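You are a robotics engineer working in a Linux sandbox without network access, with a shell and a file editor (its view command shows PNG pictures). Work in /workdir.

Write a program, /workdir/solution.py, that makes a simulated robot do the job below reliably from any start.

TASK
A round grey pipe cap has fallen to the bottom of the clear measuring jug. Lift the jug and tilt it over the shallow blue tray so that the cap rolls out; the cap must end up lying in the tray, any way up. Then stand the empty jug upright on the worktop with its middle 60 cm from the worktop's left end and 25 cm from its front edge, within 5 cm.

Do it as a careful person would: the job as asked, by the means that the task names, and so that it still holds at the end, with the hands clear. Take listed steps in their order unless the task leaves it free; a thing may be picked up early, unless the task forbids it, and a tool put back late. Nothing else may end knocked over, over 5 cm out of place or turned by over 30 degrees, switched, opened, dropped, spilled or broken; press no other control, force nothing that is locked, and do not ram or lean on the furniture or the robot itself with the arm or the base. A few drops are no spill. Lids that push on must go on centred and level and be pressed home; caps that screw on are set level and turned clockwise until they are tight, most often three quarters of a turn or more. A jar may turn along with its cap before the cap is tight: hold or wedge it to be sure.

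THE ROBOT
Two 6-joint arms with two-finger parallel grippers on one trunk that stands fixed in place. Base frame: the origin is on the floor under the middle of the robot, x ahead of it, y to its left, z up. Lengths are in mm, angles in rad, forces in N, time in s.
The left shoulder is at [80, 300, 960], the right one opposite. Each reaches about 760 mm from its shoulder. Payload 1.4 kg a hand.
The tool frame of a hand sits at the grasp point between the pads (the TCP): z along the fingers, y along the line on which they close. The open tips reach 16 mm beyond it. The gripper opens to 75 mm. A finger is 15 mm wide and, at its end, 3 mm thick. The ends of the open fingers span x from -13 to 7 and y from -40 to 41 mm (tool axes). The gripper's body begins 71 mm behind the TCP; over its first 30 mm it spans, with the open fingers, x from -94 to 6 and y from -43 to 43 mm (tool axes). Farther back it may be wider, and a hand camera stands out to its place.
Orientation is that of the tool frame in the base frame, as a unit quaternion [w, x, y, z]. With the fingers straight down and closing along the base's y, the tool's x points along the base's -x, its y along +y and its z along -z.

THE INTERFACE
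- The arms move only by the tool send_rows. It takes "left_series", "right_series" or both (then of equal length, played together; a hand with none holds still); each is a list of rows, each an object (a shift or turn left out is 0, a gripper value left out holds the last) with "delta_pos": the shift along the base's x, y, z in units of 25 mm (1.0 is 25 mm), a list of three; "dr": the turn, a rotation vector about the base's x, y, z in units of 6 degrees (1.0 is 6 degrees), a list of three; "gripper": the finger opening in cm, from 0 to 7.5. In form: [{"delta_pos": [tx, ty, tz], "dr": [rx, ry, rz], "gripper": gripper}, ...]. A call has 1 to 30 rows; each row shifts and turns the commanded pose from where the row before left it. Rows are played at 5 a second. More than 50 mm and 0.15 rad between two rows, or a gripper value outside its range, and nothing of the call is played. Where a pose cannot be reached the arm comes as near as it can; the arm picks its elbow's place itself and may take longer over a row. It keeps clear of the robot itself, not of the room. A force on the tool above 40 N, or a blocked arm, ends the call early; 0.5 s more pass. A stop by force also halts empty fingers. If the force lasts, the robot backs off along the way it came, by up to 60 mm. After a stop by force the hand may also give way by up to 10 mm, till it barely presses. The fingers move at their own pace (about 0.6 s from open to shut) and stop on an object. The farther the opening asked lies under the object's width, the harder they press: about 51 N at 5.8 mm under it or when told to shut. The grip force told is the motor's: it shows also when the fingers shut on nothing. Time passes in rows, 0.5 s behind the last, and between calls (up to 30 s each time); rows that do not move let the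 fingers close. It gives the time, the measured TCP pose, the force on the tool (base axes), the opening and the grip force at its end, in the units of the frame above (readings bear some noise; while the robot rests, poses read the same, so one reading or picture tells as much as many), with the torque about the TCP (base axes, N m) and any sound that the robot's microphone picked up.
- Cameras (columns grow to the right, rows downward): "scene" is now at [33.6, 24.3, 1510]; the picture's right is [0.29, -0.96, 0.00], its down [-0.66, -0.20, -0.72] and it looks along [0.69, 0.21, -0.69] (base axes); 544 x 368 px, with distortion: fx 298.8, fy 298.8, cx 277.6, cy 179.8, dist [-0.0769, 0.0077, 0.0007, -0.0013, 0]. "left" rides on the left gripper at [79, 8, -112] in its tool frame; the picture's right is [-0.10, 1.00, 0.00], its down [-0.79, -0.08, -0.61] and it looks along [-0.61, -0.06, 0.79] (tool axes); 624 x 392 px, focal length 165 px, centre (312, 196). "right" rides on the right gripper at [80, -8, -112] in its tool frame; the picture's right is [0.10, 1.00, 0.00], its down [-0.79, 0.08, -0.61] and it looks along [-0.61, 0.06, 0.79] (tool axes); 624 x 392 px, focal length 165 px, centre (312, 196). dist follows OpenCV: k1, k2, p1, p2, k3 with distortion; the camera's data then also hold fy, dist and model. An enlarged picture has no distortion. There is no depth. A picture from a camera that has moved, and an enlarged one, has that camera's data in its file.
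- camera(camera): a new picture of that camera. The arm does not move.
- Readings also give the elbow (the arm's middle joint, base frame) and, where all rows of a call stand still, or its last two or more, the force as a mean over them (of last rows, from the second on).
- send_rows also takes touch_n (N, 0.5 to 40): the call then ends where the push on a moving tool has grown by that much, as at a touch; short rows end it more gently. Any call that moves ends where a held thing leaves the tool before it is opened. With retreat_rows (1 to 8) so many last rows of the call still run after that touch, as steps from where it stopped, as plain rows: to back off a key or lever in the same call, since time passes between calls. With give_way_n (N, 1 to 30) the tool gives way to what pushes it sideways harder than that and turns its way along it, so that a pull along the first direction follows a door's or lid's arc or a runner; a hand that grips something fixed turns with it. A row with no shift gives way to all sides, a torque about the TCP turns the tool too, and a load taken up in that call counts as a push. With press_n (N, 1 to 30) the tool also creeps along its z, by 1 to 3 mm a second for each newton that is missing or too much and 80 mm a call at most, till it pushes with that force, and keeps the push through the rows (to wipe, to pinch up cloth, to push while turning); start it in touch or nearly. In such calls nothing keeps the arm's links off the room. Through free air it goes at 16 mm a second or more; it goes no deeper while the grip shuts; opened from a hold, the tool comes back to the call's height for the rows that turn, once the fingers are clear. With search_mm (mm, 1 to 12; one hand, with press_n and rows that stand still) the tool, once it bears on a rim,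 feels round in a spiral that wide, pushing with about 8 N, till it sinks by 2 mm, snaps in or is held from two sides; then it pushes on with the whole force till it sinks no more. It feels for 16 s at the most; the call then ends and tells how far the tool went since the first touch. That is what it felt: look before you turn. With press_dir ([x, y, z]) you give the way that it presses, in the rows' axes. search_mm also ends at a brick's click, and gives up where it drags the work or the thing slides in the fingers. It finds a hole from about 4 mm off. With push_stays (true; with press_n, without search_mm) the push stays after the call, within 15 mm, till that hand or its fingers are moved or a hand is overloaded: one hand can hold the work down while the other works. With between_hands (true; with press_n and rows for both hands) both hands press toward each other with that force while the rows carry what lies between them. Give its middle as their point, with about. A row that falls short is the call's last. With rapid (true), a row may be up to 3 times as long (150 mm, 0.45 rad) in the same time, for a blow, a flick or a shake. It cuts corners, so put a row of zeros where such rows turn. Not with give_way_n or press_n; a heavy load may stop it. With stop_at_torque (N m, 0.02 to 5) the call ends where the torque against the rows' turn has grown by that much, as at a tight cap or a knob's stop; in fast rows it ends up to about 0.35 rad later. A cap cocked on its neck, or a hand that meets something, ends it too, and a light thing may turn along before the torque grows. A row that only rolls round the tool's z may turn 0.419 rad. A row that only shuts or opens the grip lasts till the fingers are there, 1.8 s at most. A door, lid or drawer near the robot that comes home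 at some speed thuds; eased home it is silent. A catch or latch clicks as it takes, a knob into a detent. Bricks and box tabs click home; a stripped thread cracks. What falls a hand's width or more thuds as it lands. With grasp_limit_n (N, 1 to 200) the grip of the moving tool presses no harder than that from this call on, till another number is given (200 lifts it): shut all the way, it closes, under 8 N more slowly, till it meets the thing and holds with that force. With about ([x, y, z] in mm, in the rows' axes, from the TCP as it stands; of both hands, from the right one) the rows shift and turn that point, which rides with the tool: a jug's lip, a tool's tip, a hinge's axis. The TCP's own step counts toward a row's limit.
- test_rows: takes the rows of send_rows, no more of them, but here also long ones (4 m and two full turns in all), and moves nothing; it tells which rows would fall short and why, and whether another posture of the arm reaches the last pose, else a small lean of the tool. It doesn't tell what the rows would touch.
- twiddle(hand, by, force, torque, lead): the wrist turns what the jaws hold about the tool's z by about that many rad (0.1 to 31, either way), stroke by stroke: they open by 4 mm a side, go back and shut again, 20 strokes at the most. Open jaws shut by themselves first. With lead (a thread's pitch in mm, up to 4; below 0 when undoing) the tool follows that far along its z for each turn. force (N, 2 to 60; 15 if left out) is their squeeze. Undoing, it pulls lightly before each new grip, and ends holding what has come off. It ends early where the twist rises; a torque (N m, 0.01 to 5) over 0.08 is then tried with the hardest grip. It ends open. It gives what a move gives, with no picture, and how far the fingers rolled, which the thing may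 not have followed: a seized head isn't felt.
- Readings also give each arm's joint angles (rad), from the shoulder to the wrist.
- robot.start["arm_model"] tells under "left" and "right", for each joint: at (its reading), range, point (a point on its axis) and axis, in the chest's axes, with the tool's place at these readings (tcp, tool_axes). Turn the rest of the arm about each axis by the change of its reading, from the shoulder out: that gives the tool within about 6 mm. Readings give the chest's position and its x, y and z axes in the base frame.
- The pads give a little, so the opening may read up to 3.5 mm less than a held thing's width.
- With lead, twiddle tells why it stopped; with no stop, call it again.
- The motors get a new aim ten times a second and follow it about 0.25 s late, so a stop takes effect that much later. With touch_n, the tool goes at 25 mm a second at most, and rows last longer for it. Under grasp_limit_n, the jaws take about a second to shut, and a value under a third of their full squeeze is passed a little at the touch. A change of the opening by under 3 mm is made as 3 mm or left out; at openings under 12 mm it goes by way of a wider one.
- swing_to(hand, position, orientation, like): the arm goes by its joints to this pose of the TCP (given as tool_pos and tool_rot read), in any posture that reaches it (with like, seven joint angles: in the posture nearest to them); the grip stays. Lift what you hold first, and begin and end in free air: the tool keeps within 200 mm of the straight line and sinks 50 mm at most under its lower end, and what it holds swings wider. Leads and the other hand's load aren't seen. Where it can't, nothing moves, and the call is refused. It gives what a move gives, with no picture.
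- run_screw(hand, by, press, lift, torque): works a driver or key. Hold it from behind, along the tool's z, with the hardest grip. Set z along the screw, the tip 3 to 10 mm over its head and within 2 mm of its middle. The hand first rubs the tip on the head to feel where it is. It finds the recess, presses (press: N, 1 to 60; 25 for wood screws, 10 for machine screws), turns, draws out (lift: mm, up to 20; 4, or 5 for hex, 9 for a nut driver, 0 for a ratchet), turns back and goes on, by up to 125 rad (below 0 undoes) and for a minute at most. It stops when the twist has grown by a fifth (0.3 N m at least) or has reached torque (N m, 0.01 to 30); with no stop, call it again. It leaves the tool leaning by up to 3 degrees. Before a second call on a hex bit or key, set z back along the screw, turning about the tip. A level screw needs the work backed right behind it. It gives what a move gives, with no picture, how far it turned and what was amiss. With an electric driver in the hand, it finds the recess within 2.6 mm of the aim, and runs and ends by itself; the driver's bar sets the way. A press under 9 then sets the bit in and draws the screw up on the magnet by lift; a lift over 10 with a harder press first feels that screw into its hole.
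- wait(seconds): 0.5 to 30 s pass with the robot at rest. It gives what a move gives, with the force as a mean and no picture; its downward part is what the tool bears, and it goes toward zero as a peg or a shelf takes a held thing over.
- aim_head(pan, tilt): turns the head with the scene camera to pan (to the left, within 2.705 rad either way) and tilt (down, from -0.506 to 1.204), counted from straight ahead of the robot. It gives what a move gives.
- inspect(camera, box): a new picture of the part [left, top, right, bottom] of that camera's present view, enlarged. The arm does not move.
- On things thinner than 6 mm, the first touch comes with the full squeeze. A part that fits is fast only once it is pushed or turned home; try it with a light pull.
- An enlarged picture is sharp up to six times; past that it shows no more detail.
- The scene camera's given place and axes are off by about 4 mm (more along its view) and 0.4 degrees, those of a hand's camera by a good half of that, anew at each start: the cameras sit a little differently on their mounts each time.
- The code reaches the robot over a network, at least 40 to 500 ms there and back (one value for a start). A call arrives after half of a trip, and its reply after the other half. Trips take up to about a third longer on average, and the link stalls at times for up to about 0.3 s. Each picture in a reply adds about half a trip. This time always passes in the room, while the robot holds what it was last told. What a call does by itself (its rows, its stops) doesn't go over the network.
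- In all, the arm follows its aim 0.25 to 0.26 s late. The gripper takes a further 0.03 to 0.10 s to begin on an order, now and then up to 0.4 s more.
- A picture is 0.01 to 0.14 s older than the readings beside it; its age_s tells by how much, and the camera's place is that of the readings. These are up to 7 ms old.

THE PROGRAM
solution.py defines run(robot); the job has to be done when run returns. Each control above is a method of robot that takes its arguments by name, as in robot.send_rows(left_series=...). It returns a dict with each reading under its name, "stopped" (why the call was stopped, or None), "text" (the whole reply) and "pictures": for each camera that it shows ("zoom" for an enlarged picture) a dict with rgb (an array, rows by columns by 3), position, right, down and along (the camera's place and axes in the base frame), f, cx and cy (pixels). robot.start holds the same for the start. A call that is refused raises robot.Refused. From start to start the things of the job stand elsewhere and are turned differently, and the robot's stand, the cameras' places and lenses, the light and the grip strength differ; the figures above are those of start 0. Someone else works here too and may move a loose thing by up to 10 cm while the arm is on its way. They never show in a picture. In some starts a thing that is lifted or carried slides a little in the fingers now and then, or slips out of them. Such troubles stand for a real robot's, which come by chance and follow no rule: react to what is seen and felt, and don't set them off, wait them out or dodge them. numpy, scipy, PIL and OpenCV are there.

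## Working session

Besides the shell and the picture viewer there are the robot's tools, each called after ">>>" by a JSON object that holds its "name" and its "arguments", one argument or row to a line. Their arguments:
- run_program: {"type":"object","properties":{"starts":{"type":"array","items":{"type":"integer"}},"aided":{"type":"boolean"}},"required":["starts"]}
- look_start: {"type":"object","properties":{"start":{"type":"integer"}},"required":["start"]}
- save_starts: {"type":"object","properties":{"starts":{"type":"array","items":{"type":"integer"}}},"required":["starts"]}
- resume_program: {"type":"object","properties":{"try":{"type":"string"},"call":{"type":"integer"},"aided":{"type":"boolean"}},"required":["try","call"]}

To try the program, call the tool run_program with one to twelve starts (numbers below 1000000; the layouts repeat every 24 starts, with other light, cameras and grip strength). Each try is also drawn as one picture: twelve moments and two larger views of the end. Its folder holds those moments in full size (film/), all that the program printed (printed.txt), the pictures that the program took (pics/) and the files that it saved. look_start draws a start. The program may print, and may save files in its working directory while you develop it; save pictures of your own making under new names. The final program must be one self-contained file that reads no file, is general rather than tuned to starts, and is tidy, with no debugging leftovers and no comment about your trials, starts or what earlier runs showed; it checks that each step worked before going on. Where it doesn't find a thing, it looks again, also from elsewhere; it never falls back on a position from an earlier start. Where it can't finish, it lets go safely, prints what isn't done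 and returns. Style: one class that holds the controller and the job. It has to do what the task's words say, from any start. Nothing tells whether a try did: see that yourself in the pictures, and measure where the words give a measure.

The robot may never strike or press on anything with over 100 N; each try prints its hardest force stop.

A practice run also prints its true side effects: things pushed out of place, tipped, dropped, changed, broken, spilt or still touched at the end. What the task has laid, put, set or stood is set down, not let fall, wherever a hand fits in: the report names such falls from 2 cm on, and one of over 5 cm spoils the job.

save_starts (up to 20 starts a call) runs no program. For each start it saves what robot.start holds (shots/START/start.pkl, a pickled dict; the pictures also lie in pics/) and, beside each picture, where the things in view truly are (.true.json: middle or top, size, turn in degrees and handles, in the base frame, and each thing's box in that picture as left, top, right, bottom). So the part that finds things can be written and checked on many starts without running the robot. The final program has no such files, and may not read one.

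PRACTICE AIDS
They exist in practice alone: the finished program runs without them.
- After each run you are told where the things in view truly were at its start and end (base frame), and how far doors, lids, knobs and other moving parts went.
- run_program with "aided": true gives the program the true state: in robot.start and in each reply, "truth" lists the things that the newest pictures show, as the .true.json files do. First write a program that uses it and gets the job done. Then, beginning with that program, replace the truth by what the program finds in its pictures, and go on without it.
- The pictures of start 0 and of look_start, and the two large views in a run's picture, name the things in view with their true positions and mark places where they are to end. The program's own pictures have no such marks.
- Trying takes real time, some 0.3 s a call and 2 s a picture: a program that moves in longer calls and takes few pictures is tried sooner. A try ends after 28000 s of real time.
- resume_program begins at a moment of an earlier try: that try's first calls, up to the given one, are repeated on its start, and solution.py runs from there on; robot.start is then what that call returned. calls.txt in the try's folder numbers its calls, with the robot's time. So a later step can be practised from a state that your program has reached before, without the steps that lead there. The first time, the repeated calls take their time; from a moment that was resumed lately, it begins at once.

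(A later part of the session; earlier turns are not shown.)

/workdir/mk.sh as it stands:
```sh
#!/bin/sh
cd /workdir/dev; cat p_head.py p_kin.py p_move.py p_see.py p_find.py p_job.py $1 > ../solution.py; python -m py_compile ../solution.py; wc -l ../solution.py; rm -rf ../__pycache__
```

View /workdir/runs/015_start207/film.png

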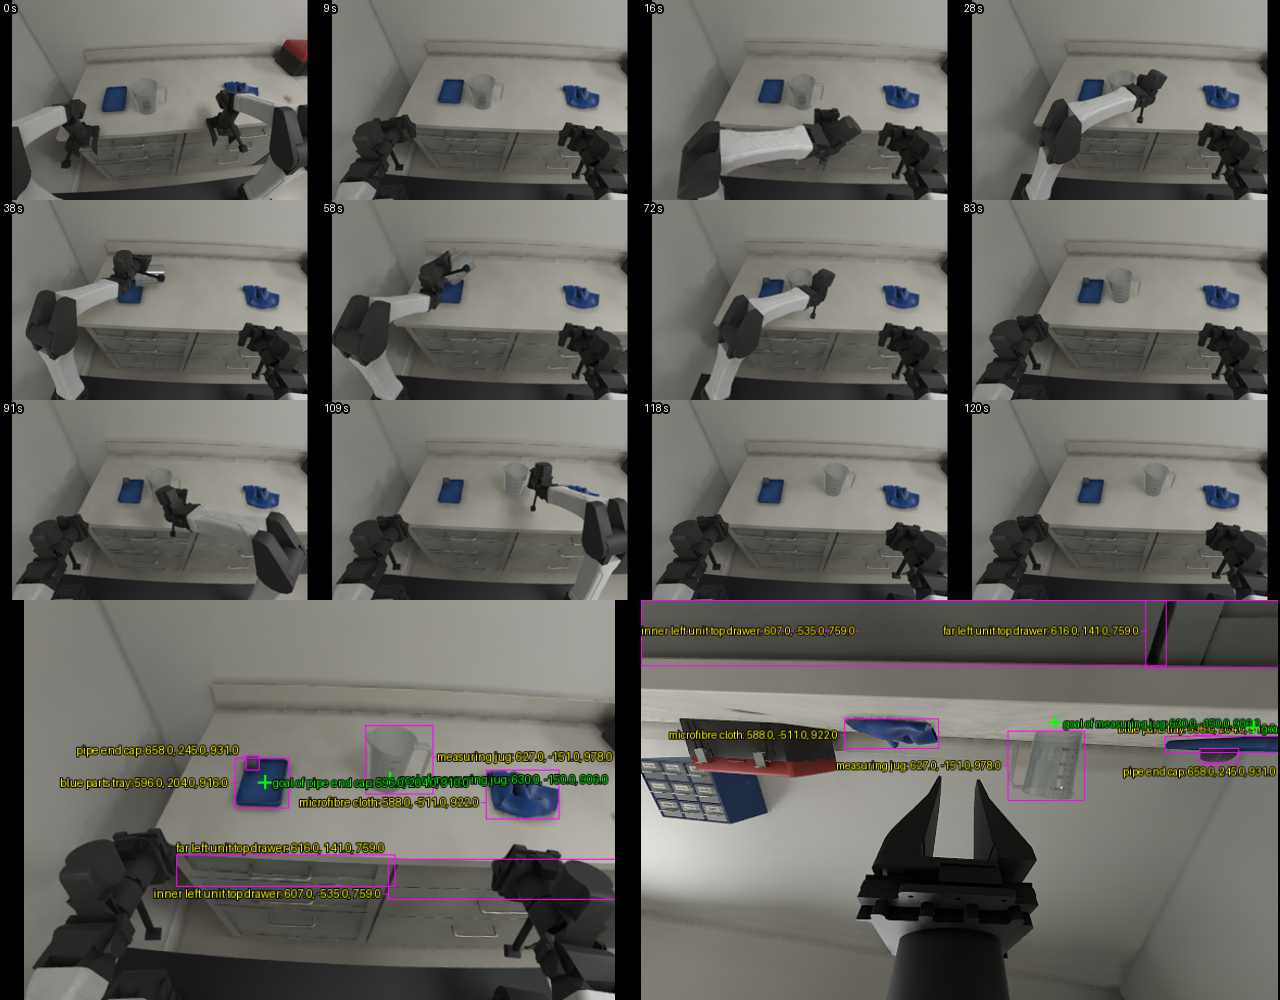

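```bash
cd /workdir && python - <<'E'
import re
for f in ['p_move.py']:
    s=open('dev/'+f).read()
    print(repr(s[-60:]))
    open('dev/'+f,'w').write(s.rstrip('\n')+'\n')
print(repr(open('dev/p_see.py').read()[:60]))
E
./mk.sh && python - <<'E'
import re
s=open('/workdir/solution.py').read()
print([s[:m.start()].count('\n') for m in re.finditer('\n\n\n    ',s)])
print(max(len(l) for l in s.split('\n')))
print(re.findall(r'truth|open\(|pickle|start \d',s))
print(s[-200:])
E
python -m pyflakes solution.py 2>&1 | head; md5sum solution.py
```

```text
'key=lambda option: option[:2])[2], speed=30.0, spin=0.12)\n\n\n'
'    # ------------------------------------------------------'
921 ../solution.py
[]
117
[]
 empty jug is not seen at its place.")
        if placed and self.cap_in_tray:
            print("The cap lies in the tray and the jug stands at its place.")


def run(robot):
    JugJob(robot).run()

python3.13: No module named pyflakes
a9c25fc3051d3803fada22cb931f2156  solution.py
```

```bash
cd /workdir && grep -n -B2 -A1 '# -----' solution.py | head -40
```

```text
154-        self.cap_in_tray = False
155-
156:    # ------------------------------------------------------------------ reach and clearance
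157-
--
227-                                  shoulder / 10, trunk / 20, apart / 20])
228-
229:    # ------------------------------------------------------------------ planning
230-
--
357-        return max(options)[2:]
358-
359:    # ------------------------------------------------------------------ moving
360-
--
425-            ways.append((min(slack.min(), slack[0], slack[-1], 1.0), -rise, way))
426-        self.move(hand, max(ways, key=lambda option: option[:2])[2], speed=30.0, spin=0.12)
427:    # ------------------------------------------------------------------ matching the jug's outline to pictures
428-
--
508-                   key=lambda found: found[1])
509-
510:    # ------------------------------------------------------------------ finding things
511-
--
616-        return max(found, key=lambda option: option[1])
617-
618:    # ------------------------------------------------------------------ looking
619-
--
716-        return not moved
717-
718:    # ------------------------------------------------------------------ the job
719-
```

```bash
cd /workdir && echo >> dev/p_move.py && ./mk.sh && sed -n 424,430p solution.py && md5sum solution.py && cp solution.py dev/solution_clean_v2.py
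```

```text
922 ../solution.py
            slack = self.slack(hand, way, self.jug)
            ways.append((min(slack.min(), slack[0], slack[-1], 1.0), -rise, way))
        self.move(hand, max(ways, key=lambda option: option[:2])[2], speed=30.0, spin=0.12)

    # ------------------------------------------------------------------ matching the jug's outline to pictures

    @staticmethod
f064809b38781d4acc4035524d56a9be  solution.py
```

>>> {"name": "run_program", "arguments": {
  "starts": [300,301,302,303,304,305,306,307,308,309,310,311],
  "aided": false
}}

```text
start 300: the program ran to its end; ended at 175 s after 163 calls; force stops 0; side effects: none; picture: runs/016_start300/film.png
truly, at the start (base frame, mm): measuring jug middle [477.0, -115.0, 978.0], turned -90.0 degrees; blue parts tray middle [499.0, 227.0, 916.0], turned -12.0 degrees; long worktop top [690.0, -300.0, 906.0], turned -90.0 degrees; pipe end cap middle [477.0, -100.0, 926.0], turned -90.0 degrees; parts tray top [499.0, 227.0, 910.0], turned -12.0 degrees; microfibre cloth middle [638.0, -511.0, 922.0], its own corners [[682.0, -439.0, 909.0], [720.0, -534.0, 913.0], [656.0, -631.0, 922.0], [628.0, -465.0, 931.0]], 43% lying open; far left unit top drawer middle [666.0, 141.0, 759.0], slid to 0.0 (shut 0.0, open 420.0); inner left unit top drawer middle [657.0, -535.0, 759.0], slid to 0.0 (shut 0.0, open 420.0)
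truly, at the end (base frame, mm): measuring jug middle [681.0, -156.0, 978.0], turned -95.0 degrees; blue parts tray middle [499.0, 228.0, 916.0], turned -12.0 degrees; long worktop top [690.0, -300.0, 906.0], turned -90.0 degrees; pipe end cap middle [459.0, 252.0, 926.0], turned 133.0 degrees; parts tray top [499.0, 228.0, 910.0], turned -12.0 degrees; microfibre cloth middle [638.0, -511.0, 922.0], its own corners [[682.0, -439.0, 909.0], [720.0, -534.0, 913.0], [656.0, -631.0, 922.0], [628.0, -465.0, 931.0]], 43% lying open
truly, parts that move: far left unit top drawer slides from 0 (shut) to 420 (open) mm: 0 at the start, 0 to 0 on the way, 0 at the end; inner left unit top drawer slides from 0 (shut) to 420 (open) mm: 0 at the start, 0 to 0 on the way, 0 at the end
The cap lies in the tray and the jug stands at its place.

start 301: the program ran to its end; ended at 98 s after 77 calls; force stops 0; side effects: none; picture: runs/016_start301/film.png
truly, at the start (base frame, mm): measuring jug middle [455.0, -165.0, 978.0], turned -90.0 degrees; blue parts tray middle [547.0, 120.0, 916.0], turned -49.0 degrees; long worktop top [640.0, -350.0, 906.0], turned -90.0 degrees; pipe end cap middle [455.0, -150.0, 926.0], turned -90.0 degrees; parts tray top [547.0, 120.0, 910.0], turned -49.0 degrees; microfibre cloth middle [588.0, -561.0, 922.0], its own corners [[632.0, -489.0, 909.0], [670.0, -584.0, 913.0], [606.0, -681.0, 922.0], [578.0, -515.0, 931.0]], 43% lying open; far left unit top drawer middle [616.0, 91.0, 759.0], slid to 0.0 (shut 0.0, open 420.0); inner left unit top drawer middle [607.0, -585.0, 759.0], slid to 0.0 (shut 0.0, open 420.0)
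truly, at the end (base frame, mm): measuring jug middle [626.0, -194.0, 978.0], turned -83.0 degrees; blue parts tray middle [547.0, 120.0, 916.0], turned -49.0 degrees; long worktop top [640.0, -350.0, 906.0], turned -90.0 degrees; pipe end cap middle [492.0, 131.0, 931.0], turned 29.0 degrees; parts tray top [547.0, 120.0, 910.0], turned -49.0 degrees; microfibre cloth middle [588.0, -561.0, 922.0], its own corners [[632.0, -489.0, 909.0], [670.0, -584.0, 913.0], [606.0, -681.0, 922.0], [578.0, -515.0, 931.0]], 43% lying open
truly, parts that move: far left unit top drawer slides from 0 (shut) to 420 (open) mm: 0 at the start, 0 to 0 on the way, 0 at the end; inner left unit top drawer slides from 0 (shut) to 420 (open) mm: 0 at the start, 0 to 0 on the way, 0 at the end
The cap lies in the tray and the jug stands at its place.

start 302: the program ran to its end; ended at 181 s after 147 calls; force stops 0; side effects: none; picture: runs/016_start302/film.png
truly, at the start (base frame, mm): measuring jug middle [562.0, -165.0, 978.0], turned -90.0 degrees; blue parts tray middle [575.0, 198.0, 916.0], turned -54.0 degrees; long worktop top [740.0, -350.0, 906.0], turned -90.0 degrees; pipe end cap middle [562.0, -150.0, 926.0], turned -90.0 degrees; parts tray top [575.0, 198.0, 910.0], turned -54.0 degrees; microfibre cloth middle [688.0, -561.0, 922.0], its own corners [[732.0, -489.0, 909.0], [770.0, -584.0, 913.0], [706.0, -681.0, 922.0], [678.0, -515.0, 931.0]], 43% lying open; far left unit top drawer middle [716.0, 91.0, 759.0], slid to 0.0 (shut 0.0, open 420.0); inner left unit top drawer middle [707.0, -585.0, 759.0], slid to 0.0 (shut 0.0, open 420.0)
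truly, at the end (base frame, mm): measuring jug middle [726.0, -194.0, 978.0], turned -98.0 degrees; blue parts tray middle [575.0, 198.0, 916.0], turned -54.0 degrees; long worktop top [740.0, -350.0, 906.0], turned -90.0 degrees; pipe end cap middle [586.0, 200.0, 926.0], turned 144.0 degrees; parts tray top [575.0, 198.0, 910.0], turned -54.0 degrees; microfibre cloth middle [688.0, -561.0, 922.0], its own corners [[732.0, -489.0, 909.0], [770.0, -584.0, 913.0], [706.0, -681.0, 922.0], [678.0, -515.0, 931.0]], 43% lying open
truly, parts that move: far left unit top drawer slides from 0 (shut) to 420 (open) mm: 0 at the start, 0 to 0 on the way, 0 at the end; inner left unit top drawer slides from 0 (shut) to 420 (open) mm: 0 at the start, 0 to 0 on the way, 0 at the end
The cap lies in the tray and the jug stands at its place.

start 303: the program ran to its end; ended at 129 s after 108 calls; force stops 0; side effects: none; picture: runs/016_start303/film.png
truly, at the start (base frame, mm): measuring jug middle [530.0, 15.0, 978.0], turned -90.0 degrees; blue parts tray middle [596.0, 203.0, 916.0], turned 1.0 degrees; long worktop top [640.0, -300.0, 906.0], turned -90.0 degrees; pipe end cap middle [530.0, 30.0, 926.0], turned -90.0 degrees; parts tray top [596.0, 203.0, 910.0], turned 1.0 degrees; microfibre cloth middle [588.0, -511.0, 922.0], its own corners [[632.0, -439.0, 909.0], [670.0, -534.0, 913.0], [606.0, -631.0, 922.0], [578.0, -465.0, 931.0]], 43% lying open; far left unit top drawer middle [616.0, 141.0, 759.0], slid to 0.0 (shut 0.0, open 420.0); inner left unit top drawer middle [607.0, -535.0, 759.0], slid to 0.0 (shut 0.0, open 420.0)
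truly, at the end (base frame, mm): measuring jug middle [621.0, -163.0, 978.0], turned -94.0 degrees; blue parts tray middle [596.0, 203.0, 916.0], turned 1.0 degrees; long worktop top [640.0, -300.0, 906.0], turned -90.0 degrees; pipe end cap middle [602.0, 233.0, 926.0], turned 141.0 degrees; parts tray top [596.0, 203.0, 910.0], turned 1.0 degrees; microfibre cloth middle [588.0, -511.0, 922.0], its own corners [[632.0, -439.0, 909.0], [670.0, -534.0, 913.0], [606.0, -631.0, 922.0], [578.0, -465.0, 931.0]], 43% lying open; inner left unit top drawer middle [607.0, -535.0, 759.0], slid to 0.0 (shut 0.0, open 420.0); far left unit top drawer middle [616.0, 141.0, 759.0], slid to 0.0 (shut 0.0, open 420.0)
truly, parts that move: far left unit top drawer slides from 0 (shut) to 420 (open) mm: 0 at the start, 0 to 0 on the way, 0 at the end; inner left unit top drawer slides from 0 (shut) to 420 (open) mm: 0 at the start, 0 to 0 on the way, 0 at the end
The cap lies in the tray and the jug stands at its place.

start 304: the program ran to its end; ended at 100 s after 77 calls; force stops 0; side effects: none; picture: runs/016_start304/film.png
truly, at the start (base frame, mm): measuring jug middle [530.0, -158.0, 978.0], turned -90.0 degrees; blue parts tray middle [571.0, 74.0, 916.0], turned -96.0 degrees; long worktop top [640.0, -300.0, 906.0], turned -90.0 degrees; pipe end cap middle [530.0, -143.0, 926.0], turned -90.0 degrees; parts tray top [571.0, 74.0, 910.0], turned -96.0 degrees; microfibre cloth middle [588.0, -511.0, 922.0], its own corners [[632.0, -439.0, 909.0], [670.0, -534.0, 913.0], [606.0, -631.0, 922.0], [578.0, -465.0, 931.0]], 43% lying open; far left unit top drawer middle [616.0, 141.0, 759.0], slid to 0.0 (shut 0.0, open 420.0); inner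 left unit top drawer middle [607.0, -535.0, 759.0], slid to 0.0 (shut 0.0, open 420.0)
truly, at the end (base frame, mm): measuring jug middle [640.0, -155.0, 978.0], turned -88.0 degrees; blue parts tray middle [583.0, 76.0, 916.0], turned -95.0 degrees; long worktop top [640.0, -300.0, 906.0], turned -90.0 degrees; pipe end cap middle [588.0, 130.0, 926.0], turned -162.0 degrees; parts tray top [583.0, 76.0, 910.0], turned -95.0 degrees; microfibre cloth middle [588.0, -511.0, 922.0], its own corners [[632.0, -439.0, 909.0], [670.0, -534.0, 913.0], [606.0, -631.0, 922.0], [578.0, -465.0, 931.0]], 43% lying open; inner left unit top drawer middle [607.0, -535.0, 759.0], slid to 0.0 (shut 0.0, open 420.0); far left unit top drawer middle [616.0, 141.0, 759.0], slid to 0.0 (shut 0.0, open 420.0)
truly, parts that move: far left unit top drawer slides from 0 (shut) to 420 (open) mm: 0 at the start, 0 to 0 on the way, 0 at the end; inner left unit top drawer slides from 0 (shut) to 420 (open) mm: 0 at the start, 0 to 0 on the way, 0 at the end
The cap lies in the tray and the jug stands at its place.

start 305: the program ran to its end; ended at 95 s after 76 calls; force stops 0; side effects: none; picture: runs/016_start305/film.png
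truly, at the start (base frame, mm): measuring jug middle [530.0, -107.0, 978.0], turned -90.0 degrees; blue parts tray middle [486.0, 140.0, 916.0], turned 22.0 degrees; long worktop top [640.0, -250.0, 906.0], turned -90.0 degrees; pipe end cap middle [530.0, -92.0, 926.0], turned -90.0 degrees; parts tray top [486.0, 140.0, 910.0], turned 22.0 degrees; microfibre cloth middle [588.0, -461.0, 922.0], its own corners [[632.0, -389.0, 909.0], [670.0, -484.0, 913.0], [606.0, -581.0, 922.0], [578.0, -415.0, 931.0]], 43% lying open; far left unit top drawer middle [616.0, 191.0, 759.0], slid to 0.0 (shut 0.0, open 420.0); inner left unit top drawer middle [607.0, -485.0, 759.0], slid to 0.0 (shut 0.0, open 420.0)
truly, at the end (base frame, mm): measuring jug middle [625.0, -109.0, 978.0], turned -59.0 degrees; blue parts tray middle [486.0, 140.0, 916.0], turned 21.0 degrees; long worktop top [640.0, -250.0, 906.0], turned -90.0 degrees; pipe end cap middle [469.0, 142.0, 926.0], turned -153.0 degrees; parts tray top [486.0, 140.0, 910.0], turned 21.0 degrees; microfibre cloth middle [588.0, -461.0, 922.0], its own corners [[632.0, -389.0, 909.0], [670.0, -484.0, 913.0], [606.0, -581.0, 922.0], [578.0, -415.0, 931.0]], 43% lying open; inner left unit top drawer middle [607.0, -485.0, 759.0], slid to 0.0 (shut 0.0, open 420.0); far left unit top drawer middle [616.0, 191.0, 759.0], slid to 0.0 (shut 0.0, open 420.0)
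truly, parts that move: far left unit top drawer slides from 0 (shut) to 420 (open) mm: 0 at the start, 0 to 0 on the way, 0 at the end; inner left unit top drawer slides from 0 (shut) to 420 (open) mm: 0 at the start, 0 to 0 on the way, 0 at the end
The cap lies in the tray and the jug stands at its place.

start 306: the program ran to its end; ended at 121 s after 72 calls; force stops 0; side effects: none; picture: runs/016_start306/film.png
truly, at the start (base frame, mm): measuring jug middle [530.0, -53.0, 978.0], turned -90.0 degrees; blue parts tray middle [499.0, 185.0, 916.0], turned 3.0 degrees; long worktop top [640.0, -200.0, 906.0], turned -90.0 degrees; pipe end cap middle [530.0, -38.0, 926.0], turned -90.0 degrees; parts tray top [499.0, 185.0, 910.0], turned 3.0 degrees; microfibre cloth middle [588.0, -411.0, 922.0], its own corners [[632.0, -339.0, 909.0], [670.0, -434.0, 913.0], [606.0, -531.0, 922.0], [578.0, -365.0, 931.0]], 43% lying open; far left unit top drawer middle [616.0, 241.0, 759.0], slid to 0.0 (shut 0.0, open 420.0); inner left unit top drawer middle [607.0, -435.0, 759.0], slid to 0.0 (shut 0.0, open 420.0); far left unit second drawer middle [615.0, 241.0, 565.0], slid to 0.0 (shut 0.0, open 420.0)
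truly, at the end (base frame, mm): measuring jug middle [628.0, -53.0, 978.0], turned -77.0 degrees; blue parts tray middle [503.0, 186.0, 916.0], turned 5.0 degrees; long worktop top [640.0, -200.0, 906.0], turned -90.0 degrees; pipe end cap middle [445.0, 179.0, 931.0], turned 70.0 degrees; parts tray top [503.0, 186.0, 910.0], turned 5.0 degrees; microfibre cloth middle [588.0, -411.0, 922.0], its own corners [[632.0, -339.0, 909.0], [670.0, -434.0, 913.0], [606.0, -531.0, 922.0], [578.0, -365.0, 931.0]], 43% lying open; far left unit top drawer middle [616.0, 241.0, 759.0], slid to 0.0 (shut 0.0, open 420.0); inner left unit top drawer middle [607.0, -435.0, 759.0], slid to 0.0 (shut 0.0, open 420.0)
truly, parts that move: far left unit top drawer slides from 0 (shut) to 420 (open) mm: 0 at the start, 0 to 0 on the way, 0 at the end; inner left unit top drawer slides from 0 (shut) to 420 (open) mm: 0 at the start, 0 to 0 on the way, 0 at the end; far left unit second drawer slides from 0 (shut) to 420 (open) mm: 0 at the start, 0 to 0 on the way, 0 at the end
The cap lies in the tray and the jug stands at its place.

start 307: the program ran to its end; ended at 107 s after 73 calls; force stops 0; side effects: none; picture: runs/016_start307/film.png
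truly, at the start (base frame, mm): measuring jug middle [432.0, -65.0, 978.0], turned -90.0 degrees; blue parts tray middle [509.0, 286.0, 916.0], turned -134.0 degrees; long worktop top [640.0, -250.0, 906.0], turned -90.0 degrees; pipe end cap middle [432.0, -50.0, 926.0], turned -90.0 degrees; parts tray top [509.0, 286.0, 910.0], turned -134.0 degrees; microfibre cloth middle [588.0, -461.0, 922.0], its own corners [[632.0, -389.0, 909.0], [670.0, -484.0, 913.0], [606.0, -581.0, 922.0], [578.0, -415.0, 931.0]], 43% lying open; far left unit top drawer middle [616.0, 191.0, 759.0], slid to 0.0 (shut 0.0, open 420.0); inner left unit top drawer middle [607.0, -485.0, 759.0], slid to 0.0 (shut 0.0, open 420.0)
truly, at the end (base frame, mm): measuring jug middle [621.0, -99.0, 978.0], turned -125.0 degrees; blue parts tray middle [508.0, 288.0, 916.0], turned -134.0 degrees; long worktop top [640.0, -250.0, 906.0], turned -90.0 degrees; pipe end cap middle [575.0, 308.0, 931.0], turned 151.0 degrees; parts tray top [508.0, 288.0, 910.0], turned -134.0 degrees; microfibre cloth middle [588.0, -461.0, 922.0], its own corners [[632.0, -389.0, 909.0], [670.0, -484.0, 913.0], [606.0, -581.0, 922.0], [578.0, -415.0, 931.0]], 43% lying open; inner left unit top drawer middle [607.0, -485.0, 759.0], slid to 0.0 (shut 0.0, open 420.0); far left unit top drawer middle [616.0, 191.0, 759.0], slid to 0.0 (shut 0.0, open 420.0)
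truly, parts that move: far left unit top drawer slides from 0 (shut) to 420 (open) mm: 0 at the start, 0 to 0 on the way, 0 at the end; inner left unit top drawer slides from 0 (shut) to 420 (open) mm: 0 at the start, 0 to 0 on the way, 0 at the end
The cap lies in the tray and the jug stands at its place.

start 308: the program ran to its end; ended at 193 s after 148 calls; force stops 0; side effects: none; picture: runs/016_start308/film.png
truly, at the start (base frame, mm): measuring jug middle [561.0, -165.0, 978.0], turned -90.0 degrees; blue parts tray middle [555.0, 203.0, 916.0], turned -141.0 degrees; long worktop top [740.0, -350.0, 906.0], turned -90.0 degrees; pipe end cap middle [561.0, -150.0, 926.0], turned -90.0 degrees; parts tray top [555.0, 203.0, 910.0], turned -141.0 degrees; microfibre cloth middle [688.0, -561.0, 922.0], its own corners [[732.0, -489.0, 909.0], [770.0, -584.0, 913.0], [706.0, -681.0, 922.0], [678.0, -515.0, 931.0]], 43% lying open; far left unit top drawer middle [716.0, 91.0, 759.0], slid to 0.0 (shut 0.0, open 420.0); inner left unit top drawer middle [707.0, -585.0, 759.0], slid to 0.0 (shut 0.0, open 420.0)
truly, at the end (base frame, mm): measuring jug middle [722.0, -208.0, 978.0], turned -105.0 degrees; blue parts tray middle [554.0, 205.0, 916.0], turned -141.0 degrees; long worktop top [740.0, -350.0, 906.0], turned -90.0 degrees; pipe end cap middle [554.0, 209.0, 931.0], turned 134.0 degrees; parts tray top [554.0, 205.0, 910.0], turned -141.0 degrees; microfibre cloth middle [688.0, -561.0, 922.0], its own corners [[732.0, -489.0, 909.0], [770.0, -584.0, 913.0], [706.0, -681.0, 922.0], [678.0, -515.0, 931.0]], 43% lying open
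truly, parts that move: far left unit top drawer slides from 0 (shut) to 420 (open) mm: 0 at the start, 0 to 0 on the way, 0 at the end; inner left unit top drawer slides from 0 (shut) to 420 (open) mm: 0 at the start, 0 to 0 on the way, 0 at the end
The cap lies in the tray and the jug stands at its place.

start 309: the program ran to its end; ended at 106 s after 77 calls; force stops 0; side effects: none; picture: runs/016_start309/film.png
truly, at the start (base frame, mm): measuring jug middle [530.0, -40.0, 978.0], turned -90.0 degrees; blue parts tray middle [489.0, 242.0, 916.0], turned 115.0 degrees; long worktop top [640.0, -350.0, 906.0], turned -90.0 degrees; pipe end cap middle [530.0, -25.0, 926.0], turned -90.0 degrees; parts tray top [489.0, 242.0, 910.0], turned 115.0 degrees; microfibre cloth middle [588.0, -561.0, 922.0], its own corners [[632.0, -489.0, 909.0], [670.0, -584.0, 913.0], [606.0, -681.0, 922.0], [578.0, -515.0, 931.0]], 43% lying open; far left unit top drawer middle [616.0, 91.0, 759.0], slid to 0.0 (shut 0.0, open 420.0); inner left unit top drawer middle [607.0, -585.0, 759.0], slid to 0.0 (shut 0.0, open 420.0)
truly, at the end (base frame, mm): measuring jug middle [632.0, -209.0, 978.0], turned -57.0 degrees; blue parts tray middle [489.0, 242.0, 916.0], turned 115.0 degrees; long worktop top [640.0, -350.0, 906.0], turned -90.0 degrees; pipe end cap middle [503.0, 292.0, 931.0], turned -154.0 degrees; parts tray top [489.0, 242.0, 910.0], turned 115.0 degrees; microfibre cloth middle [588.0, -561.0, 922.0], its own corners [[632.0, -489.0, 909.0], [670.0, -584.0, 913.0], [606.0, -681.0, 922.0], [578.0, -515.0, 931.0]], 43% lying open; far left unit top drawer middle [616.0, 91.0, 759.0], slid to 0.0 (shut 0.0, open 420.0); inner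 left unit top drawer middle [607.0, -585.0, 759.0], slid to 0.0 (shut 0.0, open 420.0)
truly, parts that move: far left unit top drawer slides from 0 (shut) to 420 (open) mm: 0 at the start, 0 to 0 on the way, 0 at the end; inner left unit top drawer slides from 0 (shut) to 420 (open) mm: 0 at the start, 0 to 0 on the way, 0 at the end; far left unit second drawer slides from 0 (shut) to 420 (open) mm: 0 at the start, 0 to 0 on the way, 0 at the end
The cap lies in the tray and the jug stands at its place.

start 310: the program ran to its end; ended at 154 s after 109 calls; force stops 0; side effects: none; picture: runs/016_start310/film.png
truly, at the start (base frame, mm): measuring jug middle [530.0, -4.0, 978.0], turned -90.0 degrees; blue parts tray middle [573.0, 230.0, 916.0], turned 21.0 degrees; long worktop top [640.0, -350.0, 906.0], turned -90.0 degrees; pipe end cap middle [530.0, 11.0, 926.0], turned -90.0 degrees; parts tray top [573.0, 230.0, 910.0], turned 21.0 degrees; microfibre cloth middle [588.0, -561.0, 922.0], its own corners [[632.0, -489.0, 909.0], [670.0, -584.0, 913.0], [606.0, -681.0, 922.0], [578.0, -515.0, 931.0]], 43% lying open; far left unit top drawer middle [616.0, 91.0, 759.0], slid to 0.0 (shut 0.0, open 420.0); inner left unit top drawer middle [607.0, -585.0, 759.0], slid to 0.0 (shut 0.0, open 420.0)
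truly, at the end (base frame, mm): measuring jug middle [625.0, -205.0, 978.0], turned -95.0 degrees; blue parts tray middle [572.0, 231.0, 916.0], turned 21.0 degrees; long worktop top [640.0, -350.0, 906.0], turned -90.0 degrees; pipe end cap middle [578.0, 260.0, 926.0], turned -170.0 degrees; parts tray top [572.0, 231.0, 910.0], turned 21.0 degrees; microfibre cloth middle [588.0, -561.0, 922.0], its own corners [[632.0, -489.0, 909.0], [670.0, -584.0, 913.0], [606.0, -681.0, 922.0], [578.0, -515.0, 931.0]], 43% lying open
truly, parts that move: far left unit top drawer slides from 0 (shut) to 420 (open) mm: 0 at the start, 0 to 0 on the way, 0 at the end; inner left unit top drawer slides from 0 (shut) to 420 (open) mm: 0 at the start, 0 to 0 on the way, 0 at the end; far left unit second drawer slides from 0 (shut) to 420 (open) mm: 0 at the start, 0 to 0 on the way, 0 at the end
The cap lies in the tray and the jug stands at its place.

start 311: the program ran to its end; ended at 185 s after 170 calls; force stops 0; side effects: none; picture: runs/016_start311/film.png
truly, at the start (base frame, mm): measuring jug middle [580.0, -5.0, 978.0], turned -90.0 degrees; blue parts tray middle [555.0, 266.0, 916.0], turned -134.0 degrees; long worktop top [690.0, -250.0, 906.0], turned -90.0 degrees; pipe end cap middle [580.0, 10.0, 926.0], turned -90.0 degrees; parts tray top [555.0, 266.0, 910.0], turned -134.0 degrees; microfibre cloth middle [638.0, -461.0, 922.0], its own corners [[682.0, -389.0, 909.0], [720.0, -484.0, 913.0], [656.0, -581.0, 922.0], [628.0, -415.0, 931.0]], 43% lying open; far left unit top drawer middle [666.0, 191.0, 759.0], slid to 0.0 (shut 0.0, open 420.0); inner left unit top drawer middle [657.0, -485.0, 759.0], slid to 0.0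 (shut 0.0, open 420.0)
truly, at the end (base frame, mm): measuring jug middle [682.0, -91.0, 978.0], turned -97.0 degrees; blue parts tray middle [555.0, 267.0, 916.0], turned -134.0 degrees; long worktop top [690.0, -250.0, 906.0], turned -90.0 degrees; pipe end cap middle [569.0, 339.0, 931.0], turned -135.0 degrees; parts tray top [555.0, 267.0, 910.0], turned -134.0 degrees; microfibre cloth middle [638.0, -461.0, 922.0], its own corners [[682.0, -389.0, 909.0], [720.0, -484.0, 913.0], [656.0, -581.0, 922.0], [628.0, -415.0, 931.0]], 43% lying open; inner left unit top drawer middle [657.0, -485.0, 759.0], slid to 0.0 (shut 0.0, open 420.0)
truly, parts that move: far left unit top drawer slides from 0 (shut) to 420 (open) mm: 0 at the start, 0 to 0 on the way, 0 at the end; inner left unit top drawer slides from 0 (shut) to 420 (open) mm: 0 at the start, 0 to 0 on the way, 0 at the end
Setback: the jug is not where it was.
The cap lies in the tray and the jug stands at its place.
```

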